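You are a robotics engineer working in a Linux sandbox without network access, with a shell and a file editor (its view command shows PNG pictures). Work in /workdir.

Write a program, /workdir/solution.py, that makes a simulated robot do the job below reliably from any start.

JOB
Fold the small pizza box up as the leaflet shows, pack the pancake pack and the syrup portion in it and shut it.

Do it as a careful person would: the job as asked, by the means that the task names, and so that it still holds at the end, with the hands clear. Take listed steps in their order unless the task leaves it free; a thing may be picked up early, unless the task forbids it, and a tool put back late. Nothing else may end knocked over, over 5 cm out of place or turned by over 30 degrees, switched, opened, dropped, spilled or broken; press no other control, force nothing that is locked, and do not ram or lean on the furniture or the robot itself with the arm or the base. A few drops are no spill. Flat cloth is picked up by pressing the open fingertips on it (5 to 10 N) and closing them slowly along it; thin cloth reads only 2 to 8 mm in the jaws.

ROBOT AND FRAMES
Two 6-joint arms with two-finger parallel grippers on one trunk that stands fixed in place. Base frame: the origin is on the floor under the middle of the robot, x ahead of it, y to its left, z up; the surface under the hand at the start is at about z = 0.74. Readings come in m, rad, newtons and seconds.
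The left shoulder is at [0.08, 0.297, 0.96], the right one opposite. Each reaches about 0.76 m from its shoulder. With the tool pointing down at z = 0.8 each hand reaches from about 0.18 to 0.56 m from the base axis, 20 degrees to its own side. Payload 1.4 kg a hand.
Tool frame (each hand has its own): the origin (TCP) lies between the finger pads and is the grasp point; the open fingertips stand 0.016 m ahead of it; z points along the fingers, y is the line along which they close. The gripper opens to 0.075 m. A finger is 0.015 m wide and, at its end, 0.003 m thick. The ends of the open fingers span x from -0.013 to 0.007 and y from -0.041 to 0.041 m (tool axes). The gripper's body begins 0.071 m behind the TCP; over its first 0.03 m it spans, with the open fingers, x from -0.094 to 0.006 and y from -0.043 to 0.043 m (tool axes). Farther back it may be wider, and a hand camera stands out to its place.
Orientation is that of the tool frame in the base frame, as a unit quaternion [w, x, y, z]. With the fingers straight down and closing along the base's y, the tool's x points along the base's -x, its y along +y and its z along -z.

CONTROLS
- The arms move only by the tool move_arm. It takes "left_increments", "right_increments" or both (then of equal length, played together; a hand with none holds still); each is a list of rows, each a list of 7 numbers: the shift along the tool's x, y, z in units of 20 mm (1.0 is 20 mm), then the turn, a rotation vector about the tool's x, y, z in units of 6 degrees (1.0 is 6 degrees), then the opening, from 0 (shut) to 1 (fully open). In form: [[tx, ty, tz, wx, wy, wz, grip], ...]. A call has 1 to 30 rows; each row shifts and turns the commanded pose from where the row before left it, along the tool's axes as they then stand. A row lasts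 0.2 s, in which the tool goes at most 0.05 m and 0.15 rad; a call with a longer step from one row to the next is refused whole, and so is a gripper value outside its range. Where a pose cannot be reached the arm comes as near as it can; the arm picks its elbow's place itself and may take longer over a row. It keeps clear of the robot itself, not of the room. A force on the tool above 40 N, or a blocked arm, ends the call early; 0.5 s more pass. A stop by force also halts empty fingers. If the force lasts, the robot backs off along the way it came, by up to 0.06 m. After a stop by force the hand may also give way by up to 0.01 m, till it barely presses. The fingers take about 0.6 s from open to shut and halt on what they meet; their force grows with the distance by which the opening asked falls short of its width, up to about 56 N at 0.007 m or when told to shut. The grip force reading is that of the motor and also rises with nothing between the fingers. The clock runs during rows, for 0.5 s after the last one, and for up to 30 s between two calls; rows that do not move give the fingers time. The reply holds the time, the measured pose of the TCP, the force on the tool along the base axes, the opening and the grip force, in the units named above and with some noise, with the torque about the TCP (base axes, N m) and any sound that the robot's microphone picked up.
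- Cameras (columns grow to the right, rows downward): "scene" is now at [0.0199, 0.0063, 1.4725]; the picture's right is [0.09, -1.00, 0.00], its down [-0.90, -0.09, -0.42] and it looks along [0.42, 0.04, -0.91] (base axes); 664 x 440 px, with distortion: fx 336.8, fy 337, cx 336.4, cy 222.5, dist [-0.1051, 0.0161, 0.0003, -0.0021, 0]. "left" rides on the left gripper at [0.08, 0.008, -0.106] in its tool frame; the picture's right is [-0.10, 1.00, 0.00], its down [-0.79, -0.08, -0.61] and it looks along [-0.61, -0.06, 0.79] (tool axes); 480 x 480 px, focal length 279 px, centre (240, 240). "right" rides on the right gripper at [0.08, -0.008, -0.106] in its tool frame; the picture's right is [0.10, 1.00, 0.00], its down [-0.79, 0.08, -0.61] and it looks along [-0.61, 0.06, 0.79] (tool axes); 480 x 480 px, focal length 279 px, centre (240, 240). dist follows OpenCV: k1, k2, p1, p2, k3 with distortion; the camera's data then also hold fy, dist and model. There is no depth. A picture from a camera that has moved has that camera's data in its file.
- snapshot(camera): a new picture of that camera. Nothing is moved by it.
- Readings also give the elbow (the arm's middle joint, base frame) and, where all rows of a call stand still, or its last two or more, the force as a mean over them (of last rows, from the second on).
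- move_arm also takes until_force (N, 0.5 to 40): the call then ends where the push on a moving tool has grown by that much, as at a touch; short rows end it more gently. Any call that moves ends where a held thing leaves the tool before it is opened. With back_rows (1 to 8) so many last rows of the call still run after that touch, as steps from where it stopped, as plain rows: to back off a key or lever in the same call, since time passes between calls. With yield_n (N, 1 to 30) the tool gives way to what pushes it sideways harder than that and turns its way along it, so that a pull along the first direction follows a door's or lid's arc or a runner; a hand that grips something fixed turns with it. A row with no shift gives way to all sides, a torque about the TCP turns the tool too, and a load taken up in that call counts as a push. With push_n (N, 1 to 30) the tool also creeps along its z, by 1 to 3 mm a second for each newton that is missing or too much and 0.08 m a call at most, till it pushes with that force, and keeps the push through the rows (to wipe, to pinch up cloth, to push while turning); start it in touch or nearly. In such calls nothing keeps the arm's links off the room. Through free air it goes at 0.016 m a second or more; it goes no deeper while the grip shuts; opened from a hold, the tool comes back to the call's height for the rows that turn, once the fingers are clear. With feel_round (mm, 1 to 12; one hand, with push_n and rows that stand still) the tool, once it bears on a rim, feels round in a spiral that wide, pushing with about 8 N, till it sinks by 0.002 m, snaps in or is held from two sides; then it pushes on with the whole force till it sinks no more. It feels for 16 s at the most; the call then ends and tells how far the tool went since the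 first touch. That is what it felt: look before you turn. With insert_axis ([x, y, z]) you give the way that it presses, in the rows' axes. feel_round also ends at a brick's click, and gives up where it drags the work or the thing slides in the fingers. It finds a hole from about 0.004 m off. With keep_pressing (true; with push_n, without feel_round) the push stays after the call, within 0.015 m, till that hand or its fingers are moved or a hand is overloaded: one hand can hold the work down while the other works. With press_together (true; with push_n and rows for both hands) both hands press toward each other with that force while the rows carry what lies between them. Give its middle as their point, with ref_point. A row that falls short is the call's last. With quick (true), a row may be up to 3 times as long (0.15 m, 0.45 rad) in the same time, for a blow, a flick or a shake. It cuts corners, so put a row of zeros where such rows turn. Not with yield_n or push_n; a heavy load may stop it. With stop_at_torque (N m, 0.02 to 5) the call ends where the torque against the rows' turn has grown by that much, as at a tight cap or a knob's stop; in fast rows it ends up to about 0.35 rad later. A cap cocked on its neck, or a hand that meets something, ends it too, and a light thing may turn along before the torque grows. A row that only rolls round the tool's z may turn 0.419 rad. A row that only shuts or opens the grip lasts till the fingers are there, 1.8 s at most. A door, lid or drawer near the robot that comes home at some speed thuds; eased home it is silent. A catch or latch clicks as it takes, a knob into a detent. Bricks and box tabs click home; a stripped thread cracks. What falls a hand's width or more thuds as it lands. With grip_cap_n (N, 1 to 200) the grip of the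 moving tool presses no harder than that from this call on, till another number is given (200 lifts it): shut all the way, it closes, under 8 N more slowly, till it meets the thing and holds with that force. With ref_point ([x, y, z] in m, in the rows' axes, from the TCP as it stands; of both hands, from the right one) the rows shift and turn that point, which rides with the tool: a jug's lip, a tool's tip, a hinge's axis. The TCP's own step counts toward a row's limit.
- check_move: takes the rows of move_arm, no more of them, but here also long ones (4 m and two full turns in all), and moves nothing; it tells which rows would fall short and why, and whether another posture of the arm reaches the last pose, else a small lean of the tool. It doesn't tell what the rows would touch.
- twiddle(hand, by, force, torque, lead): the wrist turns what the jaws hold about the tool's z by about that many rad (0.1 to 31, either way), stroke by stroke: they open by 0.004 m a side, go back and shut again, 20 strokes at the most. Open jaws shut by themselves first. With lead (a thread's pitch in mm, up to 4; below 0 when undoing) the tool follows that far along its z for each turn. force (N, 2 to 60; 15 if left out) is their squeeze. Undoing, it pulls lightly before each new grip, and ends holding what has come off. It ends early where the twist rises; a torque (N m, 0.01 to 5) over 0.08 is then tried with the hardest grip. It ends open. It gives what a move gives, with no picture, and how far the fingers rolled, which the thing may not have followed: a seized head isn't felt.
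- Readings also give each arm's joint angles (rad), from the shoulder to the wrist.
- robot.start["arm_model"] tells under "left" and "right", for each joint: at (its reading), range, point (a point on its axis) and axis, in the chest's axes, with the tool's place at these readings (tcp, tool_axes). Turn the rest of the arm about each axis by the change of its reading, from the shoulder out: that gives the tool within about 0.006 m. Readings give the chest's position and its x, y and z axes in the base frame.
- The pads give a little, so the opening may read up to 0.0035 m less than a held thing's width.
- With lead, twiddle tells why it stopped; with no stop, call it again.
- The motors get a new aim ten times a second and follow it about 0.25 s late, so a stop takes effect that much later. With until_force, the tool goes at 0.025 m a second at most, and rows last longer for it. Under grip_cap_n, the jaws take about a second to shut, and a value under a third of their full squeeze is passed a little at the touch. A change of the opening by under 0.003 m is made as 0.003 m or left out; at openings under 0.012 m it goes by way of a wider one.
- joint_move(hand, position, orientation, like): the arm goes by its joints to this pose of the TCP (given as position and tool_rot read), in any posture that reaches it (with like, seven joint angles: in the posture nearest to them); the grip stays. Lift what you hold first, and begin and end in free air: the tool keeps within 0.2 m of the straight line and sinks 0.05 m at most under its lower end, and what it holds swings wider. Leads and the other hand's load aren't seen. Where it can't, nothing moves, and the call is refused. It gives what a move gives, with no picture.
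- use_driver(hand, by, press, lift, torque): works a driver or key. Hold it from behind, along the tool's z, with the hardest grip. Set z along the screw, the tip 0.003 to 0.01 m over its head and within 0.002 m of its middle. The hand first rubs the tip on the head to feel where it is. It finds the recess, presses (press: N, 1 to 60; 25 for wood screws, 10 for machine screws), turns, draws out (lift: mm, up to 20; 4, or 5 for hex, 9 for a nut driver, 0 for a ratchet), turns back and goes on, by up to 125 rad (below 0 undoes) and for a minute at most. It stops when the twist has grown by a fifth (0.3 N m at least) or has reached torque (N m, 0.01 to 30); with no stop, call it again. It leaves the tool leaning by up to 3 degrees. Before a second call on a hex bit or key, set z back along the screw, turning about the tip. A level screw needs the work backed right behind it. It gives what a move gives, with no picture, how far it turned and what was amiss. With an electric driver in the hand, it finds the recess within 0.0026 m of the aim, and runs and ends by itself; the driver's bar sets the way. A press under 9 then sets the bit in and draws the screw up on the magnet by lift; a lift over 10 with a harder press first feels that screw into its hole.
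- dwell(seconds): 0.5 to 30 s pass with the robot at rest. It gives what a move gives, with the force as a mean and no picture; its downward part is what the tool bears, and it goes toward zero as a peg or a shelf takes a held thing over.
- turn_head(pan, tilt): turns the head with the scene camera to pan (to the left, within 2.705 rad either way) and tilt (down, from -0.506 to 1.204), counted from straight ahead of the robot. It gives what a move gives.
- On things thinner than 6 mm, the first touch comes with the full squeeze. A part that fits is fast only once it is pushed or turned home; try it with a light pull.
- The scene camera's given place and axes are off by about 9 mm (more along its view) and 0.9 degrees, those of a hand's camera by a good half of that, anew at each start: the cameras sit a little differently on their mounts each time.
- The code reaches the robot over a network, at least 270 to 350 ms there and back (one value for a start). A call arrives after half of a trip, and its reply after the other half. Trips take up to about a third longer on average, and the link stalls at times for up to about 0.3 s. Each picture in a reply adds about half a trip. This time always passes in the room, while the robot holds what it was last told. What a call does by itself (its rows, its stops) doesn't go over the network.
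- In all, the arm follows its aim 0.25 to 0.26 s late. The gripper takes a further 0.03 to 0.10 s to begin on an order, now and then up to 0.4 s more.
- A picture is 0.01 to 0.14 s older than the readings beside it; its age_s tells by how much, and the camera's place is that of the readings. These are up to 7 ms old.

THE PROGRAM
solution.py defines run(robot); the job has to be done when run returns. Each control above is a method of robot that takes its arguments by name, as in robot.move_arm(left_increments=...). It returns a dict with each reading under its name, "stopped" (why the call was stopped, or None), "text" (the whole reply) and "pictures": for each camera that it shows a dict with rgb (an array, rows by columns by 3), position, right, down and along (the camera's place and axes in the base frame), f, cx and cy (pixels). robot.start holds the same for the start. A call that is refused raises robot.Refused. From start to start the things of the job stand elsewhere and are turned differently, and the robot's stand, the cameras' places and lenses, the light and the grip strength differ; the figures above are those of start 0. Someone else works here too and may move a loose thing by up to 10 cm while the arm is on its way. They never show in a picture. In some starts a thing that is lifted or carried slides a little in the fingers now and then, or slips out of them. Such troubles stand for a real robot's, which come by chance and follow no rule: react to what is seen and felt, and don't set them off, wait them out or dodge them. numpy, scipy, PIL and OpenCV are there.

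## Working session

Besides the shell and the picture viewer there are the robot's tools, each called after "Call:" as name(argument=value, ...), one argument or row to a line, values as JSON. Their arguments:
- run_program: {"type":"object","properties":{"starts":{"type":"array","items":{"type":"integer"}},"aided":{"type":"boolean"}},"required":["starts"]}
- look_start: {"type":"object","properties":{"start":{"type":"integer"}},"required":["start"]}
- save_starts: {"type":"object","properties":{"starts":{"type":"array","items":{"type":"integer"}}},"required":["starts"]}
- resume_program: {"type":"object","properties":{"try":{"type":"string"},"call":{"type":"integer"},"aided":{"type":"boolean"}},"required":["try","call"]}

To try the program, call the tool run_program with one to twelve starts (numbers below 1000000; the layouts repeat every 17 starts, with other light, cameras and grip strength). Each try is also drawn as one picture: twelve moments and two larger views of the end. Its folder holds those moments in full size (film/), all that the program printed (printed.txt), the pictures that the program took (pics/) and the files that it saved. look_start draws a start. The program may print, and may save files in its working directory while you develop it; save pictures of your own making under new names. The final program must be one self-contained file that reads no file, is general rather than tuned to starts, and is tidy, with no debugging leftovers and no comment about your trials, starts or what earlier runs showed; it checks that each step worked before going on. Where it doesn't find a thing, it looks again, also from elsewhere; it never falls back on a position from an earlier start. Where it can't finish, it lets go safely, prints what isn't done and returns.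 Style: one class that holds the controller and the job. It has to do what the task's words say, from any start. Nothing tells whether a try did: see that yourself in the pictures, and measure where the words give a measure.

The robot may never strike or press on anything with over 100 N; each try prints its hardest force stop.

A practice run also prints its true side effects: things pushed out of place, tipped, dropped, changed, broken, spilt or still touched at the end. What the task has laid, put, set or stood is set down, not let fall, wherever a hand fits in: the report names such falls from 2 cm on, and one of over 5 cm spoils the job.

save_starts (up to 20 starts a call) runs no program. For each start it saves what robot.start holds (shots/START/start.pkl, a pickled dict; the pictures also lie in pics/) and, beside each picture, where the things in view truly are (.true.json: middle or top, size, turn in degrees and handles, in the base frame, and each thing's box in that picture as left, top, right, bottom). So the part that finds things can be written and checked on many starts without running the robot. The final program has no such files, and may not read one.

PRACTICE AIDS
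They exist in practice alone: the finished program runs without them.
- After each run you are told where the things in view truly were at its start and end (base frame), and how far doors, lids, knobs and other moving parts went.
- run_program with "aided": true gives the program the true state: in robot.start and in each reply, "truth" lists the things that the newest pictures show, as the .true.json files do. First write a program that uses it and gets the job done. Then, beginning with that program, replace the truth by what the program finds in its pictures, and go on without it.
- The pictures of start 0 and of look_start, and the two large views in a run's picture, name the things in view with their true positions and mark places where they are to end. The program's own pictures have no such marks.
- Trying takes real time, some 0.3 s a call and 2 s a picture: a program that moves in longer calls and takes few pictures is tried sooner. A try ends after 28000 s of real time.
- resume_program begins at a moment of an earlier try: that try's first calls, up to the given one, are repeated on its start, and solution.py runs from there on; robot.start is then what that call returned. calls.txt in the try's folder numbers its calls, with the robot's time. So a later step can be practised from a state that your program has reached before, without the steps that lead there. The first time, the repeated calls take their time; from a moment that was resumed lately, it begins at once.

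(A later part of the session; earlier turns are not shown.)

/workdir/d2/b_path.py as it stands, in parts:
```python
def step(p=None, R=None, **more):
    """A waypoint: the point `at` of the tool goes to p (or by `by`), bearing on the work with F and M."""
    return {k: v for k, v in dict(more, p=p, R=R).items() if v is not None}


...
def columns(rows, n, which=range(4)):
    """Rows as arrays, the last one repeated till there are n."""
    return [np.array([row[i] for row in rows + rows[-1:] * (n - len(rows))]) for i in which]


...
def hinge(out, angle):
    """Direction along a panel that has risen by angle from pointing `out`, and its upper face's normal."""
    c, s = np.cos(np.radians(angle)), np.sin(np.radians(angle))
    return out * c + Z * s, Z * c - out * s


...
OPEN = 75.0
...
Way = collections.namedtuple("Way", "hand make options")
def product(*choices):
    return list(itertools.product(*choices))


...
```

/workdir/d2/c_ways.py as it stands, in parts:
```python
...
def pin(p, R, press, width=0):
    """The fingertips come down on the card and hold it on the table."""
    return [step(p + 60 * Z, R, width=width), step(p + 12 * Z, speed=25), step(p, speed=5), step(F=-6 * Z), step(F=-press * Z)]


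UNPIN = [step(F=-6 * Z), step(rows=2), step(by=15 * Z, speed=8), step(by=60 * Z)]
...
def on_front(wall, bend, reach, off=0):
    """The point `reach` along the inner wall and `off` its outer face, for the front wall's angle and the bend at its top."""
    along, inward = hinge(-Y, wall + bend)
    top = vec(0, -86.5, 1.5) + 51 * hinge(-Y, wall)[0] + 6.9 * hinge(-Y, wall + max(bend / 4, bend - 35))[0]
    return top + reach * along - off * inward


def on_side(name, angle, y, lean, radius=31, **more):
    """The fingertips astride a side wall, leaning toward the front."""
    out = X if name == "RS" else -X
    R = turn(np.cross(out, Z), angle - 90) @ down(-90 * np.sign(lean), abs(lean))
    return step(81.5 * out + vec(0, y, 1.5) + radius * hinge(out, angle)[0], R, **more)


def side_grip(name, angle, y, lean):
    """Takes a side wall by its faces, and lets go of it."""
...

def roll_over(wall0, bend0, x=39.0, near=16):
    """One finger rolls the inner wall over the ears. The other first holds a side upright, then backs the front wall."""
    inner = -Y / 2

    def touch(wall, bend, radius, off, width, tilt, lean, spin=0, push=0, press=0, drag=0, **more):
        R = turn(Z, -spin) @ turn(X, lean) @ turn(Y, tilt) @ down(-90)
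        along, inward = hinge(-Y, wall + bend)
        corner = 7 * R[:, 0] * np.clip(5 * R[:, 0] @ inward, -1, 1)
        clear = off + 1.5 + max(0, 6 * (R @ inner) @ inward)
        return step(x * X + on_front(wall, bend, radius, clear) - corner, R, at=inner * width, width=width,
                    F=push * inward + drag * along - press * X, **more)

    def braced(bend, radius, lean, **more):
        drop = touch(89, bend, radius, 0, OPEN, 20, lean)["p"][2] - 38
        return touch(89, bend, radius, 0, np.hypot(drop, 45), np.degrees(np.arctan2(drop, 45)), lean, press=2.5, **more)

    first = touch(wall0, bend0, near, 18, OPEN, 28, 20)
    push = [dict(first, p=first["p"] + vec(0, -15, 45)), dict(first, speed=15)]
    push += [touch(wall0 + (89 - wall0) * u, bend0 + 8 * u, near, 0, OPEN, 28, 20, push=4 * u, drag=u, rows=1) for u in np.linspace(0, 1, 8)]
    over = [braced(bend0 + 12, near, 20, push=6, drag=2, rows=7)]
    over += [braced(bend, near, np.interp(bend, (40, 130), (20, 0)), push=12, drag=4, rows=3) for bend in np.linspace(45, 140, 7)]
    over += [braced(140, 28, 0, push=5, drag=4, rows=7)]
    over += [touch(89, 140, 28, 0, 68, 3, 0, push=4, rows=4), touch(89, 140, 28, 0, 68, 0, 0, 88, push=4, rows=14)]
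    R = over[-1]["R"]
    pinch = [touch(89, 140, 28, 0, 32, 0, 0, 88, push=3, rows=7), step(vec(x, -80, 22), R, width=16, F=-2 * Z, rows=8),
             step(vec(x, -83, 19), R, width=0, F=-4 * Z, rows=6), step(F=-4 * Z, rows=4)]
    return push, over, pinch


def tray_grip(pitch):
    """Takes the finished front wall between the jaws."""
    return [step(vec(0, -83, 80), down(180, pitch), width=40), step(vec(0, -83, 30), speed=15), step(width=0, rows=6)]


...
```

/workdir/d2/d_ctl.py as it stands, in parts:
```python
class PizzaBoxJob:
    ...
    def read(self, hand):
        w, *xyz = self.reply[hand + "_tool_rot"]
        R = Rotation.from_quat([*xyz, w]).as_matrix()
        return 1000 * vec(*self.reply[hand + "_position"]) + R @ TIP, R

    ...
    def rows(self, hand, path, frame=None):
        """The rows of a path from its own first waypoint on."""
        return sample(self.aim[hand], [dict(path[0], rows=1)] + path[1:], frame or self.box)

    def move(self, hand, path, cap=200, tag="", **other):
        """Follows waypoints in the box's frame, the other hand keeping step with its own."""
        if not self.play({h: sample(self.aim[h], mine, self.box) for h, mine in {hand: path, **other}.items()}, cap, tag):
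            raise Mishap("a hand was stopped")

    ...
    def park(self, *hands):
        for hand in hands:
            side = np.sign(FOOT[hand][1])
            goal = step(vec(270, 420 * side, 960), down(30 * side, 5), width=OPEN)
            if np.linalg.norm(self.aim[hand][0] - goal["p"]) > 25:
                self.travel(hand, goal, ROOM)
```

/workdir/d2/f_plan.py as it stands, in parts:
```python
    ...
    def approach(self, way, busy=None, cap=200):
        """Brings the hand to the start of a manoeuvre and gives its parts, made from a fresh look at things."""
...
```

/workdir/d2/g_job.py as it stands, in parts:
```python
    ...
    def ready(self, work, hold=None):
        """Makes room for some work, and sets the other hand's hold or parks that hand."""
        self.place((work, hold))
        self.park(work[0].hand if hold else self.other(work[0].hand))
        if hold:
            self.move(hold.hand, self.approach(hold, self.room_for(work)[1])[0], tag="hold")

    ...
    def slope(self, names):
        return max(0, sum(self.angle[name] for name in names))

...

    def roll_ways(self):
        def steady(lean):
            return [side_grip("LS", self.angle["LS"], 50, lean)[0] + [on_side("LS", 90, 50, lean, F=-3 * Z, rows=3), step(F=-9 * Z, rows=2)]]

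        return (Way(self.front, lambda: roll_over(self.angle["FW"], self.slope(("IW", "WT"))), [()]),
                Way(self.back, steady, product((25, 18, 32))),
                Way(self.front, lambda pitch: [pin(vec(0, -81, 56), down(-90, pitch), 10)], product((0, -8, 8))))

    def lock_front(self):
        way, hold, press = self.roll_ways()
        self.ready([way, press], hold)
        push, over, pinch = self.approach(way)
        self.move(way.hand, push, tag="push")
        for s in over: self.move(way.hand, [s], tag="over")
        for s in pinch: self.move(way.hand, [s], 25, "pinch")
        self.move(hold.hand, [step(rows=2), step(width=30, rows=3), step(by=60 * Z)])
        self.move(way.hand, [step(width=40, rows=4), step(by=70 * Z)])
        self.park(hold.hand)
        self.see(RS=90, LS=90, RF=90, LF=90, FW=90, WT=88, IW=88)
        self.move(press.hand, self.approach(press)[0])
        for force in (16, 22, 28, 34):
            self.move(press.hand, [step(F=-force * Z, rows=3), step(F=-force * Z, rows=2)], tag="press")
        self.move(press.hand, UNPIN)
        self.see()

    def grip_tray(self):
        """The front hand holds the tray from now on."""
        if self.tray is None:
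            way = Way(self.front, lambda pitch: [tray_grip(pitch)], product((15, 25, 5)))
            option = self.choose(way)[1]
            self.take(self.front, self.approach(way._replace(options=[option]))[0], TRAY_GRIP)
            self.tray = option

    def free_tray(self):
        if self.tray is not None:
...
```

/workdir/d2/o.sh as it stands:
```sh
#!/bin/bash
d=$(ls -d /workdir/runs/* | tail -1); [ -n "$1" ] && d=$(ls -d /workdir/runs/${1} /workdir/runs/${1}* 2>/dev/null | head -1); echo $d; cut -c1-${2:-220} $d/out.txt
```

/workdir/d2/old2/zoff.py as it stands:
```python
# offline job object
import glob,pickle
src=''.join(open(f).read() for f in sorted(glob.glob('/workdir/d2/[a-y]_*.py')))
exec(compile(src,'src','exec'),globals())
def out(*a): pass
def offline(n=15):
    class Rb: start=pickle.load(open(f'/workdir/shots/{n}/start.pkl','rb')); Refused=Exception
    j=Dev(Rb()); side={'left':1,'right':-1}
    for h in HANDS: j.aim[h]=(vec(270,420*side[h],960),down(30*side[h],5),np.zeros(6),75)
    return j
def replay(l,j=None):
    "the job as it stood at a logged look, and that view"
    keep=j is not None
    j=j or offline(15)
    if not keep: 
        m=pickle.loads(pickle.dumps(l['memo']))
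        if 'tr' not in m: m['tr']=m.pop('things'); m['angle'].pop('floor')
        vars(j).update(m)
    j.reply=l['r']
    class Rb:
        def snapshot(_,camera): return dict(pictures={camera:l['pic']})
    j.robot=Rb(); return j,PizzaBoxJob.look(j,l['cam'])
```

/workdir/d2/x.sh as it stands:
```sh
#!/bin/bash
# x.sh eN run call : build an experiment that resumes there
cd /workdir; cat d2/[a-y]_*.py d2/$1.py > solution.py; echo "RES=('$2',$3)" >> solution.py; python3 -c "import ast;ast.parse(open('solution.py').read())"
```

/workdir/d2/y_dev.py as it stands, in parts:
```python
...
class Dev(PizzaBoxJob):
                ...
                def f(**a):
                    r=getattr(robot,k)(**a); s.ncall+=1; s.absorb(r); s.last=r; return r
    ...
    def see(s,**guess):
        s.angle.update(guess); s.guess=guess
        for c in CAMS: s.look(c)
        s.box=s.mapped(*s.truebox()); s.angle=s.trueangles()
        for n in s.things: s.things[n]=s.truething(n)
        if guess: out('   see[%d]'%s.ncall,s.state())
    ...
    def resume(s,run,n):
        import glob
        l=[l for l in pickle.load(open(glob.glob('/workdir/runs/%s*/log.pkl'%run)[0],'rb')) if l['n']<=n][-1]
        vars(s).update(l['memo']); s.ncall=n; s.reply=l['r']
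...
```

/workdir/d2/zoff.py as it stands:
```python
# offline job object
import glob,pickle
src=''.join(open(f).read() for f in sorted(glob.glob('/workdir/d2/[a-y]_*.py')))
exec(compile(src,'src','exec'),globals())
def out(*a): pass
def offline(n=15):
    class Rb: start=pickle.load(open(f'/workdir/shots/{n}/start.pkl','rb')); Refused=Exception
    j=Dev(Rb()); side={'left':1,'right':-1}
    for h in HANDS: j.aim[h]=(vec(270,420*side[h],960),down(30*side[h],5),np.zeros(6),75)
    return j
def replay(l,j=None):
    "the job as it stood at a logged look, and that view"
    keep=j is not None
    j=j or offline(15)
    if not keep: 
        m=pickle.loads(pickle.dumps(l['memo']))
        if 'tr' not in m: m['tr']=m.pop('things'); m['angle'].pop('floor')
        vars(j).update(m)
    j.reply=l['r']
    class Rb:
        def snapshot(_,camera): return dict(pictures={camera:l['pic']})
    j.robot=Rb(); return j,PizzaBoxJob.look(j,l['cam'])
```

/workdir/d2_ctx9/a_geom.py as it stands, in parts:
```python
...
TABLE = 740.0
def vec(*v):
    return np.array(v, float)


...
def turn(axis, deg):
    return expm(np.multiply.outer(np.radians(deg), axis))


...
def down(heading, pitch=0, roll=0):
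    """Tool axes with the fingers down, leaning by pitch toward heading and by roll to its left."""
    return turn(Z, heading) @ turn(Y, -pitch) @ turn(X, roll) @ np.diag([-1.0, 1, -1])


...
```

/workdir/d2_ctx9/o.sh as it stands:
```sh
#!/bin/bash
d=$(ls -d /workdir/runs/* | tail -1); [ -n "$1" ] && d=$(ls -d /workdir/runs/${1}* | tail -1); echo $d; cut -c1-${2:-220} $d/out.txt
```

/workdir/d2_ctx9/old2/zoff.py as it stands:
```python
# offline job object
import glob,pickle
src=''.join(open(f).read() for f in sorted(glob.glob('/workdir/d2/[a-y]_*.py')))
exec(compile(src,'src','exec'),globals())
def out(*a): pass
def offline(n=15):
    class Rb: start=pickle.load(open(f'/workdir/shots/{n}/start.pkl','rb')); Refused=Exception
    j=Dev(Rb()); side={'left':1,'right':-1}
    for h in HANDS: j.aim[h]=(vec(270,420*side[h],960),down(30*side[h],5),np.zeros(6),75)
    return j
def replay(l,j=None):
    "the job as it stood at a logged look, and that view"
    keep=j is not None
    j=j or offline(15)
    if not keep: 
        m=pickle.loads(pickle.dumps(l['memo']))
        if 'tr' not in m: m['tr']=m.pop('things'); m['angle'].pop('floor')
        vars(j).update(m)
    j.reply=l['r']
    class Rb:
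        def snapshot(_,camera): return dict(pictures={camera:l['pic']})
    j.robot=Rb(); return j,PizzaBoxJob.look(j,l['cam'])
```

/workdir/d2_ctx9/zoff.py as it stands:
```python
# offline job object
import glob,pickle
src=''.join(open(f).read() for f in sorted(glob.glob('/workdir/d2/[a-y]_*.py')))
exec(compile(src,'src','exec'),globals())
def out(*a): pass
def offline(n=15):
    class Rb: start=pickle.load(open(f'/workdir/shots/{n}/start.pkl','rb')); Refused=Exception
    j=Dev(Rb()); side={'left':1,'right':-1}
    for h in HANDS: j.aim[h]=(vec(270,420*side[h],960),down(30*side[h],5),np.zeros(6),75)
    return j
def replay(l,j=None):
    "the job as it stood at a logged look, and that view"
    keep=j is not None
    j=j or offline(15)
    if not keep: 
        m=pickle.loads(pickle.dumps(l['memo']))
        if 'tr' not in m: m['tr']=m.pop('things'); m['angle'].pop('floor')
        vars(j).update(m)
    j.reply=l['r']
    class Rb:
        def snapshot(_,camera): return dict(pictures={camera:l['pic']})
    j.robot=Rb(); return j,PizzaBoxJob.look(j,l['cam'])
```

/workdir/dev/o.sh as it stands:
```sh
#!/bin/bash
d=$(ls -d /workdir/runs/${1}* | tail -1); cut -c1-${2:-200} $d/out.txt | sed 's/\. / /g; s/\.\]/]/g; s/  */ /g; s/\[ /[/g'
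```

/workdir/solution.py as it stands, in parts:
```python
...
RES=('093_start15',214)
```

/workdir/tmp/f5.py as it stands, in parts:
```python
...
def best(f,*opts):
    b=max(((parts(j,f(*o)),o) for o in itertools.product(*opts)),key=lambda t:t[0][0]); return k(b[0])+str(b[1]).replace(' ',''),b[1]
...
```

```bash
cd /workdir; d2/o.sh "" 200
```

```text
/workdir/runs/096_start15
  # == raising the front wall
roll[219] l[0 -155 19] e[0 1 -3] F[2 2 -14] w44/14 | box[397 2] y156 RS72 LS73 RF68 LF68 RB68 LB68 WT5 IW49  
   see[221] box[396 0] y156 RS72 LS73 RF68 LF68 RB68 LB68 IW21
hold[225] r[-2 74 3] e[-2 2 0] F[0 -2 -21] | box[396 0] y156 RS72 LS73 RF68 LF68 RB68 LB61 IW21  
take[228] l[2 -160 24] e[2 -2 -6] F[0 0 -1] w4/7 | box[396 0] y156 RS72 LS73 RF67 LF68 RB68 LB61 WT9 IW44  
rise[229] l[1 -73 86] e[1 -3 0] F[1 0 1] w2/58 | box[397 1] y156 t1 z0.743 RS66 LS66 RF89 LF89 RB68 LB61 FW87 WT4 IW26  
   see[232] box[397 1] y155 RS66 LS66 RF68 LF68 RB68 LB60 FW43 IW22
  # == locking the front wall
hold[236] r[-82 52 33] e[-1 2 0] F[-1 -3 -11] w2/58 | box[397 2] y155 RS66 LS89 RF68 LF85 RB68 LB60 FW39 IW22  
push[239] l[78 -74 55] e[5 7 0] F[0 2 -1] w75/0 | box[397 2] y155 RS65 LS89 RF96 LF90 RB68 LB60 FW90 WT6 IW30  
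over[240] l[67 -69 56] e[6 11 1] F[-2 4 -1] w56/1 | box[397 1] y155 RS78 LS89 RF91 LF90 RB68 LB60 FW90 WT9 IW34  
over[241] l[74 -48 59] e[12 29 4] F[1 4 -1] w56/0 r[4 -1 -6] | box[396 1] y156 RS77 LS89 RF93 LF90 RB68 LB60 FW91 WT15 IW48  
over[242] l[75 -47 54] e[13 27 2] F[-1 5 -6] w53/1 r[5 -1 -5] | box[396 1] y156 RS77 LS90 RF93 LF90 RB68 LB60 FW91 WT16 IW58  
over[243] l[75 -48 49] e[13 19 -2] F[-2 3 -11] w51/1 r[4 -2 -4] | box[396 1] y156 RS78 LS90 RF92 LF90 RB68 LB60 FW91 WT12 IW78  
over[244] l[75 -49 47] e[14 10 -1] F[-4 3 -13] w50/0 r[3 -2 -2] | box[396 1] y156 RS79 LS90 RF92 LF90 RB68 LB60 FW91 WT13 IW85  
over[245] l[75 -51 46] e[13 6 1] F[-5 -1 -16] w48/0 | box[396 1] y156 RS80 LS90 RF91 LF90 RB68 LB60 FW90 WT13 IW93  
over[246] l[73 -57 46] e[11 2 4] F[-4 -3 -15] w44/0 | box[396 1] y156 RS81 LS90 RF90 LF90 RB68 LB60 FW89 WT14 IW101  
over[247] l[69 -62 45] e[7 0 6] F[-4 -4 -14] w44/0 | box[399 2] y155 RS82 LS90 RF89 LF90 RB68 LB60 FW89 WT16 IW107  
over[248] l[62 -55 42] e[0 -1 7] F[-2 -1 -9] w45/0 | box[399 2] y155 RS84 LS90 RF90 LF90 RB68 LB60 FW90 WT18 IW114  
over[249] l[67 -52 30] e[-6 2 1] F[3 -4 -1] w68/1 | box[401 2] y154 RS84 LS90 RF90 LF90 RB68 LB60 FW90 WT17 IW118  
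over[250] l[42 -97 32] e[1 -1 1] F[0 -3 -2] w68/2 | box[401 2] y154 RS85 LS90 RF90 LF90 RB68 LB60 FW90 WT16 IW121  
pinch[251] l[42 -80 32] e[1 -2 1] F[3 -2 -2] w34/0 | box[402 3] y154 RS85 LS90 RF90 LF90 RB68 LB60 FW90 WT14 IW124  
pinch[252] l[42 -81 31] e[3 -1 9] F[0 1 -7] w17/16 | box[402 3] y154 RS86 LS90 RF90 LF90 RB68 LB60 FW90 WT30 IW126  
pinch[253] l[42 -85 28] e[3 -2 9] F[-1 2 -9] w11/20 | box[402 3] y154 RS87 LS90 RF90 LF90 RB68 LB60 FW90 WT49 IW124  
pinch[254] l[42 -85 28] e[3 -2 9] F[0 1 -5] w9/20 | box[402 3] y154 RS88 LS90 RF90 LF90 RB68 LB60 FW91 WT55 IW122  
   see[258] box[406 3] y155 RS74 LS74 RF75 LF75 RB68 LB60 FW51 WT29 IW72
press[262] l[2 -61 61] e[2 20 5] F[0 -3 -15] r[4 0 0] | box[406 3] y155 RS74 LS74 RF102 LF102 RB68 LB60 FW69 WT27 IW74  
press[263] l[3 -54 56] e[3 27 0] F[2 -5 -19] r[5 0 -1] | box[406 3] y155 RS77 LS77 RF113 LF113 RB68 LB60 FW76 WT26 IW75  
press[264] l[7 -47 50] e[7 34 -6] F[1 -6 -23] r[6 -1 -1] | box[406 3] y155 RS83 LS83 RF126 LF126 RB68 LB60 FW84 WT26 IW75  
  tight {'l strain': -1}
press[265] l[8 -42 44] e[8 39 -12] F[2 -6 -26] r[6 -1 -2] | box[406 4] y155 RS92 LS92 RF141 LF141 RB68 LB60 FW91 WT27 IW75  
END robot 619 s, real 112 s, cpu 6 s, calls 267
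```

```bash
cd /workdir; grep -l "heard" runs/*/out.txt | head -20; f=$(grep -l "heard" runs/*/out.txt | tail -1); grep -B22 -A3 "heard" $f | cut -c1-190 | tail -40
```

```text
runs/049_start15/out.txt
runs/086_start11/out.txt
runs/086_start15/out.txt
  # MISHAP a hand was stopped
  tight {'r joints': 1}
  tight {'r joints': 1}
  # place 11 -> 30.0 cost 1.0 [0 2 0]
take[319] r[94 4 33] e[1 -6 3] F[1 0 -2] w2/58 | box[437 -66] y148 RS68 LS67 RF70 LF69 RB68 LB65 FW50 WT14 IW74  
slide[320] r[91 8 33] e[-2 -2 2] F[0 -1 -3] w2/58 | box[439 -23] y148 RS67 LS67 RF69 LF69 RB68 LB65 FW49 WT14 IW74  
   see[324] box[439 -22] y148 RS67 LS67 RF69 LF69 RB68 LB65 FW49 WT14 IW74
take[329] r[-93 46 35] e[0 -4 4] F[0 0 0] w2/58 | box[436 -21] y148 RS67 LS67 RF69 LF69 RB68 LB65 FW49 WT14 IW74  
push[335] l[73 -59 44] e[1 -6 3] F[-3 3 -6] w75/0 | box[436 -21] y148 RS72 LS89 RF122 LF90 RB68 LB64 FW90 WT16 IW70  
over[337] l[54 -102 28] e[13 -7 -3] F[-1 -2 -1] w68/1 | box[455 -17] y143 RS89 LS90 RF89 LF89 RB68 LB64 FW80 WT18 IW108  
pinch[338] l[54 -87 26] e[15 -4 7] F[-1 1 -6] w44/22 r[-1 -3 0] | box[454 -18] y144 RS89 LS90 RF89 LF89 RB68 LB64 FW84 WT6 IW124  
   see[344] box[476 -28] y148 t7 z0.797 RS89 LS89 RF89 LF89 RB67 LB20 FW84 WT10 IW120 BW-2
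  # choose -25
  tight {'l reach': -25, 'l joints': -11}
  # choose -123
  # route -121 19
  tight {'l reach': -25, 'l joints': -122}
  # choose -88
  # route -105 64
  tight {'l joints': -122}
  # route -69 37
  tight {'l joints': -87}
travel[359] l[101 64 281] e[101 145 165] F[-1 2 -1] r[-20 -13 31] | box[438 238] y64 t10 z0.76 RS71 LS71 RF73 LF89 RB67 LB23 FW50 WT26 IW72 LID19 [('the left upper arm leant ', ''), ('heard'
  # MISHAP things keep moving
  tight {'r joints': 1}
  tight {'r joints': 1}
```

```bash
cd /workdir; cut -c1-230 runs/049_start15/out.txt | tail -30; ls runs/048* runs/047* -d;  cut -c1-200 runs/048*/out.txt | tail -22
```

```text
  tight {'arms': 7}
  tight {'arms': 0}
top[6] l[2 -83 53] e[2 -2 -3] F[0 1 -9] | box[399 42] y157 WT81 RF90 IW98 FW90 LB72 LS89 RS89 RB71 [('heard', 'click, click')]
top[7] l[3 -82 53] e[3 -1 -3] F[0 -1 -14] | box[399 42] y157 WT81 RF90 IW98 FW90 LB72 LS89 RS89 RB71 
top[8] l[3 -82 51] e[3 -1 -5] F[0 0 -18] | box[399 42] y157 WT85 RF90 IW94 FW90 LB72 LS89 RS89 RB71 
top[9] l[6 -81 49] e[6 0 -7] F[0 0 -24] | box[399 42] y157 WT90 RF90 IW89 FW90 LB72 LS89 RS89 RB71 
top[10] l[8 -81 44] e[8 0 -12] F[1 0 -29] | box[399 42] y157 WT91 RF90 IW88 FW90 LB72 LS89 RS89 RB70 
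  tight {'arms': 0}
box[399 42] y157 WT91 RF90 IW88 FW89 LB72 LS89 RS89 RB70
runs/047_start15
runs/048_start15
soft[2] l[41 -81 22] e[2 2 -10] F[2 0 4] w13/7 | box[398 41] y156 t2 z0.744 RF90 IW103 FW89 WT71 LB72 LS92 RS88 RB71 
soft[3] l[41 -81 22] e[2 2 -10] F[1 0 1] w13/7 | box[398 41] y156 t2 z0.744 RF90 IW103 FW89 WT71 LB72 LS92 RS88 RB71 
wipe[4] l[40 -80 13] e[1 3 -7] F[-2 0 -13] w13/9 | box[398 41] y156 RF90 IW104 FW90 WT71 LB72 LS90 RS88 RB71 
wipe[5] l[41 -82 1] e[2 1 -14] F[0 2 -21] w10/21 | box[398 41] y156 RF90 IW109 FW90 WT69 LB72 LS91 RS88 RB71 
ease[6] l[42 -82 6] e[3 1 -9] F[1 -1 0] w9/13 | box[398 41] y156 t1 z0.742 RF90 IW108 FW90 WT72 LB72 LS91 RS88 RB71 
open[7] r[-78 55 90] e[0 0 -3] F[-2 -2 0] w30/0 | box[398 41] y157 t1 z0.743 RF90 IW108 FW90 WT73 LB72 LS91 RS88 RB71 
off[8] l[41 -82 10] e[2 1 -5] F[1 -1 0] w40/0 | box[399 42] y157 RF90 IW106 FW90 WT73 LB72 LS91 RS88 RB71 
off[9] l[41 -83 82] e[2 0 -3] F[-1 -1 0] w40/0 | box[399 42] y157 RF90 IW106 FW90 WT73 LB72 LS91 RS88 RB71 
box[399 42] y157 RF90 IW106 FW90 WT73 LB72 LS91 RS88 RB71 LF90
```

```bash
cd /workdir; cut -c1-170 runs/047*/out.txt | tail -16; grep -n "def roll_over" -A48 d2/old2/f_fold.py | tail -32; grep -l "WT9\|WT8" runs/0[5-8]*/out.txt | head -3
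```

```text
chest axes: [[1.0, 0.0, 0.0002], [0.0, 1.0, 0.0], [-0.0002, 0.0, 1.0]]
head pan, tilt: [0.131, 1.122]
stops so far: 2
low[3] l[41 -74 17] e[2 2 2] F[-2 0 -2] w26/1 | box[399 42] y155 RF90 WT75 IW83 FW88 LS90 RS88 LF90 RB71 LB72 
hard[4] l[42 -80 18] e[3 3 2] F[-1 -1 0] w8/58 | box[398 41] y156 RF90 WT69 IW111 FW90 LS90 RS88 LF90 RB71 LB72 
89, 0.0, 1.515, 0.571, 1.312, -0.635]
right_elbow: [0.2399, -0.197, 1.1459]
left joints allow a turn about the tool's z of: [2.094, -2.094]
chest position: [-0.0004, -0.0001, 0.9601]
chest axes: [[1.0, 0.0, 0.0002], [0.0, 1.0, 0.0], [-0.0002, 0.0, 1.0]]
head pan, tilt: [0.131, 1.122]
stops so far: 2
open[5] r[-82 56 91] e[-2 2 -2] F[-1 0 1] w30/0 | box[400 41] y157 RF90 WT69 IW111 FW90 LS90 RS88 LF90 RB71 LB72 
off[6] l[40 -81 18] e[1 2 2] F[-1 -1 0] w40/0 | box[404 47] y156 RF89 WT67 IW82 FW88 LS88 RS88 LF89 RB71 LB72 
off[7] l[40 -83 83] e[1 0 -3] F[0 0 1] w40/0 | box[400 41] y157 RF82 WT51 IW59 FW52 LS83 RS83 LF82 RB70 LB72 
box[400 41] y157 RF81 WT51 IW59 FW52 LS82 RS82 LF81 RB70 LB72
runs/050_start15/out.txt
runs/051_start15/out.txt
runs/053_start15/out.txt
```

```bash
cd /workdir; for f in $(grep -l "WT[4-7]" runs/0[3-5]*/out.txt | head -12); do echo $f $(grep -c "WT[4-7]" $f); done; grep -h "WT" runs/050_start15/out.txt | cut -c1-140 | sed -E 's/ (RB|LB|RF|LF|LS)[0-9]+//g; s/box\[[0-9 ]+\]//' | tail -30
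```

```text
runs/031_start15/out.txt 2
runs/037_start15/out.txt 1
runs/038_start15/out.txt 1
runs/039_start15/out.txt 3
runs/040_start15/out.txt 8
runs/041_start15/out.txt 1
runs/042_start15/out.txt 7
runs/043_start15/out.txt 3
runs/044_start15/out.txt 12
runs/045_start15/out.txt 4
runs/046_start15/out.txt 5
runs/047_start15/out.txt 7
grip[8] l[0 -83 29] e[0 0 -1] F[-1 0 -1] w9/35 |  y157 WT91 IW89 FW90 RS89 
carry[9] l[59 -116 29] e[1 1 -1] F[1 -1 -1] w9/34 |  y-174 WT91 IW89 FW90 RS89 
tip[10] l[-1 -91 29] e[-1 -2 -1] F[2 -1 0] w9/34 |  y-174 t12 z0.76 WT91 IW89 FW90 RS89 
under[13] r[0 300 35] e[0 0 -1] F[1 -2 2] w67/0 |  y-174 t12 z0.759 WT91 IW89 FW90 RS89 LID-4 
level[14] l[2 -85 29] e[2 -2 -1] F[-2 1 -2] w9/35 |  y-174 WT91 IW89 FW90 RS89 LID3 
clamp[15] r[8 233 175] e[8 12 -19] F[-1 -2 0] w2/58 r[4 -1 1] |  y-174 WT91 IW89 FW90 RS89 LID49 FL2 
raise[16] r[7 83 214] e[7 17 -21] F[-2 -4 5] w2/58 r[5 -4 0] |  y-173 t4 z0.749 WT91 IW89 FW90 RS89 LID9
leave[18] r[1 246 227] e[1 -1 -3] F[1 0 2] w40/0 |  y-174 t1 z0.742 WT89 IW91 FW90 RS89 LID39 FL-6 
carry[20] l[-68 -50 29] e[0 -3 -1] F[-1 2 0] w9/35 |  y146 WT89 IW91 FW90 RS89 LID38 FL-6 
```

```bash
cd /workdir; for r in 040 042 044 046; do echo $r; grep -h "WT" runs/${r}_start15/out.txt | sed -E 's/ (RB|LB|RF|LF|LS)[0-9]+//g; s/box\[[0-9 ]+\]//' | cut -c1-110 | tail -17; done
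```

```text
040
push[9] l[75 -63 56] e[3 -1 -1] F[-1 2 -4] w75/1 |  y156 RS70 FW90 WT12 IW37 
brace[11] l[64 -64 55] e[2 -2 -1] F[-3 3 -4] w59/1 |  y156 RS86 FW90 WT12 IW36 
over[13] l[61 -61 51] e[0 -3 0] F[-5 3 -5] w53/0 |  y156 RS90 FW90 WT24 IW44 
over[14] l[60 -62 50] e[-2 -5 3] F[-3 2 -4] w50/0 |  y156 RS92 FW90 WT29 IW49 
over[15] l[59 -62 49] e[-2 -6 6] F[-6 1 -8] w47/0 |  y156 RS92 FW90 WT38 IW51 
over[16] l[60 -62 48] e[-2 -6 8] F[-7 -1 -10] w47/0 |  y156 RS90 FW90 WT49 IW51 
round[18] l[65 -64 48] e[-8 -8 6] F[-2 -1 -8] w68/0 |  y155 RS86 FW88 WT54 IW47 
round[19] l[43 -102 48] e[-2 -10 7] F[-2 0 -6] w68/0 |  y155 RS87 FW89 WT65 IW47 
pinch[21] l[39 -82 46] e[-3 -7 6] F[2 0 -4] w32/0 |  y155 RS86 FW86 WT70 IW46 
pinch[22] l[39 -82 45] e[0 -1 17] F[-2 1 -10] w17/13 |  y155 RS88 FW90 WT79 IW51 
pinch[23] l[40 -84 44] e[1 -1 20] F[2 1 -13] w13/22 |  y155 RS90 FW90 WT96 IW48 
pinch[24] l[40 -84 44] e[1 -1 20] F[0 0 -13] w13/22 |  y155 RS90 FW90 WT97 IW48 
down[27] l[40 -84 42] e[1 -1 24] F[-2 1 -21] w13/22 |  y155 RS90 FW90 WT98 IW48 
off[28] l[42 -82 86] e[3 1 -2] F[-4 1 1] w30/0 |  y156 RS78 FW52 WT56 IW28 
open[29] r[-81 50 91] e[0 0 -2] F[1 2 0] w30/0 |  y156 RS78 FW51 WT56 IW28 
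 y156 RS78 FW51 WT56 IW28
042
over[11] l[60 -52 52] e[-2 -3 0] F[-4 2 -4] w52/0 |  y156 RS91 FW90 WT18 IW62 
over[12] l[59 -53 51] e[-3 -4 4] F[-4 2 -6] w48/0 |  y156 RS92 FW90 WT20 IW73 
over[13] l[58 -57 46] e[-3 -6 3] F[-6 -1 -5] w45/0 |  y156 RS92 FW90 WT21 IW97 
over[14] l[58 -58 44] e[-4 -5 4] F[-5 -1 -6] w46/1 |  y156 RS92 FW90 WT21 IW106 
round[15] l[62 -58 40] e[-11 -5 1] F[3 -1 -3] w68/0 |  y155 RS87 FW85 WT18 IW110 
round[16] l[41 -96 40] e[-4 -8 2] F[-2 -1 -4] w68/1 |  y155 RS88 FW86 WT18 IW116 
pinch[17] l[39 -78 39] e[-2 -7 1] F[-1 0 -2] w31/3 |  y155 RS86 FW88 WT15 IW119 
pinch[18] l[41 -82 38] e[2 -2 16] F[-1 1 -9] w18/18 |  y155 RS86 FW90 WT24 IW127 
pinch[19] l[41 -83 38] e[2 0 19] F[0 1 -13] w16/21 |  y155 RS87 FW90 WT32 IW126 
pinch[20] l[41 -84 37] e[2 -1 18] F[-2 -1 -11] w13/21 |  y155 RS87 FW90 WT40 IW126 
loose[23] l[40 -80 36] e[1 0 16] F[-3 0 -12] w22/1 |  y155 RS87 FW89 WT34 IW116 
hard[24] l[45 -84 28] e[6 -1 8] F[2 -2 -5] w9/58 r[0 -1 -6] |  y157 RS88 FW91 WT56 IW123 
rock[25] l[45 -82 27] e[6 1 7] F[-3 5 -11] w9/58 r[4 -2 -6] |  y157 RS88 FW90 WT59 IW120 
rock[26] l[46 -83 27] e[7 0 7] F[1 -5 -12] w9/58 r[-4 -1 -7] |  y158 RS88 FW90 WT56 IW122 
rock[27] l[46 -83 27] e[7 0 7] F[0 -2 -12] w8/58 r[0 -1 -7] |  y158 RS88 FW90 WT60 IW120 
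open[29] r[-83 50 91] e[-2 -1 -2] F[-2 -1 0] w30/0 |  y164 RS88 FW90 WT59 IW120 
lean[30] l[45 -83 27] e[-6 -1 3] F[3 1 0] w16/2 |  y166 RS88 FW90 WT51 IW117 
044
push[9] l[76 -80 54] e[3 -2 -2] F[0 3 -2] w75/0 |  y156 RS70 FW90 WT4 IW20 
brace[10] l[64 -82 51] e[2 -4 -2] F[-2 5 -4] w53/1 |  y156 RS85 FW90 WT7 IW23 
over[11] l[64 -82 51] e[2 -4 0] F[-3 6 -7] w50/1 |  y156 RS87 FW91 WT10 IW24 
over[12] l[63 -84 47] e[2 -14 -3] F[-7 8 -11] w50/0 |  y156 RS88 FW91 WT6 IW19 
over[13] l[64 -84 48] e[2 -22 -1] F[-8 8 -16] w50/0 r[-3 -1 4] |  y156 RS88 FW91 WT6 IW19 
over[14] l[63 -88 50] e[1 -25 3] F[-8 4 -19] w47/0 r[-4 0 4] |  y156 RS90 FW90 WT5 IW19 
over[15] l[63 -90 52] e[2 -26 7] F[-8 2 -20] w47/0 r[-5 0 3] |  y156 RS85 FW90 WT4 IW19 
over[16] l[78 -113 22] e[17 -48 -21] F[-2 0 -1] w47/0 r[-10 -4 5] |  y156 RS79 FW77 WT2 IW20 
over[17] l[66 -92 27] e[5 -38 -10] F[-6 6 -4] w47/0 r[-7 -1 2] |  y156 RS79 FW91 WT3 IW19 
round[19] l[73 -88 23] e[0 -34 -8] F[3 3 1] w68/1 r[-7 0 4] |  y157 RS78 FW90 WT3 IW19 
round[20] l[30 -127 33] e[-12 -32 -1] F[0 3 -1] w68/0 r[-6 3 1] |  y158 RS78 FW90 WT5 IW23 
pinch[21] l[32 -111 34] e[-8 -34 0] F[2 2 -1] w40/0 r[-6 2 1] |  y158 RS78 FW90 WT6 IW23 
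pinch[22] l[33 -97 30] e[-6 -17 8] F[1 4 -6] w16/0 r[-3 1 0] |  y158 RS78 FW91 WT4 IW22 
pinch[23] l[37 -93 18] e[-2 -10 -1] F[1 1 -4] |  y158 RS78 FW90 WT6 IW27 
pinch[24] l[37 -93 18] e[-2 -10 -1] F[1 3 -3] |  y158 RS78 FW90 WT6 IW27 
open[26] r[-78 49 90] e[3 -1 -3] F[-1 -2 0] w30/0 |  y159 RS78 FW90 WT6 IW27 
046
over[12] l[73 -52 53] e[12 22 0] F[-1 3 -5] w53/1 r[4 -1 -4] |  y157 RS82 FW91 WT32 IW40 
over[13] l[73 -51 48] e[12 16 -3] F[-2 3 -7] w50/1 r[2 -2 -3] |  y157 RS82 FW91 WT49 IW41 
over[14] l[73 -52 44] e[12 6 -4] F[-1 1 -9] w50/1 |  y157 RS85 FW91 WT57 IW48 
over[15] l[86 -50 28] e[25 7 -16] F[-1 -2 -4] w47/0 r[0 -5 -1] |  y157 RS89 FW88 WT87 IW49 
over[16] l[72 -61 29] e[10 -1 -12] F[-1 -5 -4] w44/0 |  y155 RS89 FW88 WT88 IW54 
over[17] l[58 -68 31] e[-3 -6 -7] F[-2 -6 -6] w44/0 |  y154 RS89 FW88 WT89 IW56 
over[18] l[58 -58 29] e[-3 -4 -5] F[-2 -1 -3] w44/0 |  y154 RS92 FW88 WT90 IW52 
round[20] l[76 -59 26] e[3 -5 -3] F[2 -2 -2] w68/0 |  y154 RS90 FW88 WT90 IW52 
round[21] l[43 -103 30] e[2 -7 -1] F[-2 -2 -2] w69/1 |  y154 RS90 FW88 WT90 IW50 
pinch[22] l[42 -86 31] e[1 -9 0] F[-4 -1 -3] w45/0 |  y154 RS89 FW87 WT87 IW48 
pinch[23] l[42 -84 30] e[3 -4 8] F[-1 2 -7] w18/22 |  y154 RS90 FW90 WT94 IW64 
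pinch[24] l[42 -86 29] e[3 -3 10] F[0 1 -9] w18/21 |  y154 RS90 FW90 WT94 IW64 
pinch[25] l[42 -86 29] e[3 -3 10] F[0 1 -10] w18/21 |  y154 RS90 FW90 WT94 IW64 
open[27] r[-81 52 90] e[0 1 -2] F[0 -1 1] w30/0 |  y154 RS90 FW90 WT94 IW65 
off[28] l[39 -82 25] e[0 1 6] F[-1 0 -2] w40/0 |  y154 RS88 FW88 WT84 IW53 
off[29] l[39 -83 86] e[0 0 -3] F[1 1 1] w40/0 |  y156 RS82 FW60 WT58 IW37 
 y156 RS78 FW51 WT55 IW36
```

```bash
cd /workdir; cat > tmp/t1.py <<'E'
exec(open('/workdir/d2/zoff.py').read())
j=offline(15); j.leaflet=None; j.things={}
res=[]
for box in ((393,38,156),(400,70,170),(400,0,180),(400,70,145),(400,0,200)):
  j.box=vec(*box[:2],TABLE),turn(Z,box[2]); best=[]
  for xp,pp in product((39,55),(0,15,30)):
    pinch=j.rows('left',[step(vec(xp,-83,22),down(180,pp),width=10)])
    for x,h,pi,lean,tx in product((-30,-55),range(120,331,30),(-20,0,20),(10,20,30,40),(0,15)):
        R=turn(Y,-tx)@turn(X,-lean)@down(h,pi)
        r=j.rows('right',[step(vec(x,-82,56),R,width=0,F=-18*Z)])
        room=j.room({'left':columns(pinch,0),'right':columns(r,0)})
        best.append((round(min(room.values())),min(room,key=room.get),xp,pp,x,h,pi,lean,tx))
  best.sort(key=lambda b:-b[0]); print(box); [print('  ',b) for b in best[:5]]
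  print('  upright-ish',[b for b in best if b[7]<=20][:2])
E
python3 tmp/t1.py
```

```text
(393, 38, 156)
   (20, 'arms', 55, 30, -30, 300, 20, 10, 15)
   (18, ('right', 'strain'), 39, 30, -30, 210, -20, 40, 0)
   (18, ('right', 'strain'), 55, 30, -30, 210, -20, 40, 0)
   (17, ('right', 'strain'), 55, 30, -30, 240, 0, 30, 15)
   (16, ('right', 'strain'), 39, 30, -55, 240, 0, 30, 15)
  upright-ish [(20, 'arms', 55, 30, -30, 300, 20, 10, 15), (16, ('right', 'strain'), 39, 30, -55, 270, 20, 10, 15)]
(400, 70, 170)
   (9, ('right', 'strain'), 55, 30, -30, 300, 20, 20, 15)
   (5, ('right', 'strain'), 39, 30, -30, 240, 0, 40, 15)
   (5, 'arms', 39, 30, -30, 300, 20, 20, 15)
   (5, ('right', 'strain'), 55, 30, -30, 210, 0, 30, 0)
   (5, ('right', 'strain'), 55, 30, -30, 240, 0, 40, 15)
  upright-ish [(9, ('right', 'strain'), 55, 30, -30, 300, 20, 20, 15), (5, 'arms', 39, 30, -30, 300, 20, 20, 15)]
(400, 0, 180)
   (24, ('right', 'reach'), 39, 30, -55, 240, 0, 40, 15)
   (23, ('right', 'strain'), 39, 30, -55, 270, 0, 40, 15)
   (23, ('right', 'strain'), 39, 30, -55, 270, 20, 20, 15)
   (22, 'arms', 39, 30, -30, 210, 0, 40, 15)
   (21, 'arms', 39, 30, -55, 210, 0, 30, 0)
  upright-ish [(23, ('right', 'strain'), 39, 30, -55, 270, 20, 20, 15), (17, 'arms', 39, 30, -55, 210, 20, 20, 15)]
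(400, 70, 145)
   (9, 'arms', 55, 30, -30, 210, 20, 10, 15)
   (8, ('right', 'strain'), 55, 30, -30, 300, 20, 10, 15)
   (5, ('right', 'strain'), 39, 15, -55, 210, -20, 40, 0)
   (5, ('right', 'strain'), 39, 30, -55, 210, -20, 40, 0)
   (5, ('right', 'strain'), 55, 0, -55, 210, -20, 40, 0)
  upright-ish [(9, 'arms', 55, 30, -30, 210, 20, 10, 15), (8, ('right', 'strain'), 55, 30, -30, 300, 20, 10, 15)]
(400, 0, 200)
   (18, ('right', 'strain'), 55, 15, -55, 270, 20, 40, 15)
   (14, 'arms', 55, 15, -55, 240, 20, 40, 15)
   (14, 'arms', 55, 15, -55, 270, 20, 30, 15)
   (11, ('left', 'plate'), 39, 30, -30, 120, -20, 10, 0)
   (11, ('left', 'plate'), 39, 30, -30, 120, -20, 20, 0)
  upright-ish [(11, ('left', 'plate'), 39, 30, -30, 120, -20, 10, 0), (11, ('left', 'plate'), 39, 30, -30, 120, -20, 20, 0)]
```

```bash
cd /workdir; python3 - <<'E'
s=open('d2/c_ways.py').read()
s=s.replace("hinge(-Y, wall + max(bend / 4, bend - 35))[0]","hinge(-Y, wall + np.interp(bend, (0, 64, 140, 180), (0, 16, 16, 55)))[0]")
a=s.index("def roll_over("); b=s.index("def tray_grip(")
s=s[:a]+'''def roll_over(wall0, bend0, x=39.0, near=26):
    """One finger rolls the inner wall over the ears. The other first holds a side upright, then backs the front wall."""
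    inner = -Y / 2

    def touch(wall, bend, radius, off, width, tilt, lean, spin=0, push=0, press=0, **more):
        R = turn(X, lean) @ turn(Y, tilt) @ down(-90 - spin)
        inward = hinge(-Y, wall + bend)[1]
        corner = 7 * R[:, 0] * np.clip(5 * R[:, 0] @ inward, -1, 1)
        clear = off + 1.5 + max(0, 6 * (R @ inner) @ inward)
        return step(x * X + on_front(wall, bend, radius, clear) - corner, R, at=inner * width, width=width, F=push * inward - press * X, **more)

    def braced(bend, radius, lean, push, rows):
        drop = touch(89, bend, radius, 0, OPEN, 20, lean)["p"][2] - 36
        return touch(89, bend, radius, 0, np.hypot(drop, 44), np.degrees(np.arctan2(drop, 44)), lean, push=push, press=3, rows=rows)

    first = touch(wall0, bend0, near, 18, OPEN, 32, 20)
    push = [dict(first, p=first["p"] + vec(0, -15, 45)), dict(first, speed=15)]
    push += [touch(wall0 + (89 - wall0) * u, bend0 + 12 * u, near, 0, OPEN, 32, 20, push=3 * u, rows=1) for u in np.linspace(0, 1, 8)]
    over = [braced(bend0 + 16, near, 20, 4, 7)]
    over += [braced(bend, near + 8 * u, 20 - 20 * u, 5 + 4 * u, 3) for bend, u in zip(np.linspace(bend0 + 30, 140, 6), np.linspace(0, 1, 6))]
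    over += [touch(89, 140, 34, 0, 70, 10, 0, push=6, rows=4), touch(89, 140, 34, 0, 70, 28, 0, 88, push=6, rows=14)]
    R = over[-1]["R"]
    pinch = [touch(89, 140, 34, 0, 36, 28, 0, 88, push=4, rows=7), step(vec(x, -79, 23), R, width=18, F=-2 * Z, rows=8),
             step(vec(x, -83, 20), R, width=0, F=-3 * Z, rows=6), step(F=-3 * Z, rows=4)]
    return push, over, pinch


'''+s[b:]
open('d2/c_ways.py','w').write(s)
s=open('d2/g_job.py').read()
a=s.index("    def roll_ways(self):"); b=s.index("    def grip_tray(self):")
s=s[:a]+'''    def roll_ways(self):
        def steady(lean):
            return [side_grip("LS", self.angle["LS"], 50, lean)[0] + [on_side("LS", 90, 50, lean, F=-3 * Z, rows=3), step(F=-9 * Z, rows=2)]]

        def seat(x, heading, pitch, lean):
            return [pin(vec(x, -81, 59), turn(Y, -12) @ turn(X, -lean) @ down(heading, pitch), 18)]

        return (Way(self.front, lambda: roll_over(self.angle["FW"], self.slope(("IW", "WT"))), [()]),
                Way(self.back, steady, product((25, 18, 32))),
                Way(self.back, seat, product((-42, -58), (270, 240), (20, 0), (15, 25, 35))),
                Way(self.front, lambda pitch: [pin(vec(0, -82, 56), down(-90, pitch), 24)], product((0, -8, 8))))

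    def lock_front(self):
        way, hold, seat, press = self.roll_ways()
        self.ready([way, press], hold)
        push, over, pinch = self.approach(way)
        self.move(way.hand, push, tag="push")
        for s in over: self.move(way.hand, [s], tag="over")
        for s in pinch: self.move(way.hand, [s], 25, "pinch")
        self.move(hold.hand, [step(rows=2), step(width=30, rows=3), step(by=60 * Z)])
        self.angle.update(RS=88, LS=88, RF=90, LF=90, FW=90, WT=55, IW=124)
        self.move(seat.hand, self.approach(seat)[0], tag="seat")
        self.move(way.hand, [step(width=11, rows=4)], tag="ease")
        self.move(way.hand, [step(width=14, rows=4)], tag="ease")
        self.move(way.hand, [step(width=40, rows=4), step(by=70 * Z)], tag="off")
        self.move(seat.hand, UNPIN)
        self.park(hold.hand)
        self.see(WT=82, IW=98)
        if self.angle["FW"] > 80:
            self.move(press.hand, self.approach(press)[0], tag="press")
            self.move(press.hand, UNPIN)
            self.see(WT=88, IW=90)

'''+s[b:]
open('d2/g_job.py','w').write(s)
E
cat > d2/e3.py <<'E'
CAMS=('scene',)
def experiment(j):
    j.resume(*RES); j.lock_front()
E
cat > d2/f.sh <<'E'
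#!/bin/bash
# newest log, with the given panels dropped: f.sh "RB|LB" [width] [run]
/workdir/d2/o.sh "$3" 400 | sed -E "s/ (${1:-zz})-?[0-9]+//g; s/ +/ /g" | cut -c1-${2:-170}
E
chmod +x d2/f.sh; d2/x.sh e3 096_start15 232
```

```text
(no output)
```

Call:
resume_program(
  try="096_start15",
  call=18,
  aided=true,
)

```text
start 15: the program ran to its end; ended at 49 s after 7 calls; force stops 0; side effects: none; picture: runs/097_start15/film.png
truly, at the start (base frame, m): small pizza box middle [0.366, 0.077, 0.741], turned -177.0 degrees; pancake pack middle [0.451, 0.386, 0.751], turned 76.0 degrees; small pizza box inside top [0.366, 0.075, 0.743], turned -177.0 degrees; syrup portion middle [0.339, -0.407, 0.749], turned 131.0 degrees; small pizza box lid flap middle [0.384, -0.244, 0.741], turned to 0.0 degrees (shut 90.0, open 0.0); small pizza box right lid wing middle [0.282, -0.151, 0.741], turned to 0.0 degrees (shut 90.0, open 0.0); small pizza box inner wall middle [0.356, 0.246, 0.741], turned to -0.0 degrees (shut 90.0, open 0.0); small pizza box wall top middle [0.358, 0.218, 0.741], turned to -0.0 degrees (shut 90.0, open 0.0); small pizza box lid middle [0.378, -0.142, 0.741], turned to 0.0 degrees (shut 90.0, open 0.0); small pizza box right front ear middle [0.252, 0.183, 0.741], turned to -0.0 degrees (shut 90.0, open 0.0); small pizza box front wall middle [0.359, 0.189, 0.741], turned to -0.0 degrees (shut 90.0, open 0.0); small pizza box left lid wing middle [0.475, -0.14, 0.741], turned to 0.0 degrees (shut 90.0, open 0.0)
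truly, at the end (base frame, m): small pizza box middle [0.366, 0.077, 0.741], turned -177.0 degrees; pancake pack middle [0.451, 0.386, 0.751], turned 76.0 degrees; small pizza box inside top [0.366, 0.075, 0.743], turned -177.0 degrees; syrup portion middle [0.339, -0.407, 0.749], turned 131.0 degrees; small pizza box inner wall middle [0.356, 0.246, 0.741], turned to -0.0 degrees (shut 90.0, open 0.0); small pizza box wall top middle [0.358, 0.218, 0.741], turned to -0.0 degrees (shut 90.0, open 0.0); small pizza box left front ear middle [0.466, 0.195, 0.741], turned to -0.0 degrees (shut 90.0, open 0.0); small pizza box front wall middle [0.359, 0.189, 0.741], turned to -0.0 degrees (shut 90.0, open 0.0); small pizza box right front ear middle [0.252, 0.183, 0.741], turned to -0.0 degrees (shut 90.0, open 0.0); small pizza box left side middle [0.473, 0.083, 0.741], turned to -0.0 degrees (shut 90.0, open 0.0); small pizza box lid flap middle [0.384, -0.244, 0.741], turned to 0.0 degrees (shut 90.0, open 0.0); small pizza box right side middle [0.259, 0.071, 0.741], turned to -0.0 degrees (shut 90.0, open 0.0); small pizza box right lid wing middle [0.282, -0.151, 0.741], turned to 0.0 degrees (shut 90.0, open 0.0); small pizza box left back ear middle [0.479, -0.029, 0.741], turned to 0.0 degrees (shut 90.0, open 0.0); small pizza box back wall middle [0.372, -0.035, 0.741], turned to -0.0 degrees (shut 90.0, open 0.0); small pizza box lid middle [0.378, -0.142, 0.741], turned to 0.0 degrees (shut 90.0, open 0.0)
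truly, parts that move: small pizza box lid flap turns from 90 (shut) to 0 (open) degrees: 0 at the start, 0 to 0 on the way, 0 at the end; small pizza box right lid wing turns from 90 (shut) to 0 (open) degrees: 0 at the start, 0 to 0 on the way, 0 at the end; small pizza box inner wall turns from 90 (shut) to 0 (open) degrees: -0 at the start, -0 to -0 on the way, -0 at the end; small pizza box wall top turns from 90 (shut) to 0 (open) degrees: -0 at the start, -0 to -0 on the way, -0 at the end; small pizza box lid turns from 90 (shut) to 0 (open) degrees: 0 at the start, 0 to 0 on the way, 0 at the end; small pizza box right front ear turns from 90 (shut) to 0 (open) degrees: -0 at the start, -0 to -0 on the way, -0 at the end; small pizza box front wall turns from 90 (shut) to 0 (open) degrees: -0 at the start, -0 to -0 on the way, -0 at the end; small pizza box left lid wing turns from 90 (shut) to 0 (open) degrees: 0 at the start, 0 to 0 on the way, 0 at the end
```

```bash
cd /workdir; d2/f.sh "RB|LB"; head -3 runs/096_start15/calls.txt | cut -c1-100; wc -l runs/096_start15/calls.txt
```

```text
/workdir/runs/097_start15
travel[233] l[156 -249 186] e[-137 83 -34] F[-3 -1 1] w75/0 r[5 -27 -38] | box[366 77] y-177 [('left hand out of reach, a', 'row 7 (row 7: joint 4 at its end (1 is at the
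 tight {'l joints': -4}
 ^^^^^^^^^^^^^^^^^^^^^^^^^^^^^^^^^^^^^^^^
 File "solution.py", line 1419, in f
 r=getattr(robot,k)(**a); s.ncall+=1; s.absorb(r); s.last=r; return r
 ~~~~~~~~~~~~^^
Refused: it found no way there; nothing moved

END robot 41 s, real 2 s, cpu 1 s, calls 234
1 2.5 s move_arm
2 4.0 s turn_head
3 4.4 s snapshot
272 runs/096_start15/calls.txt
```

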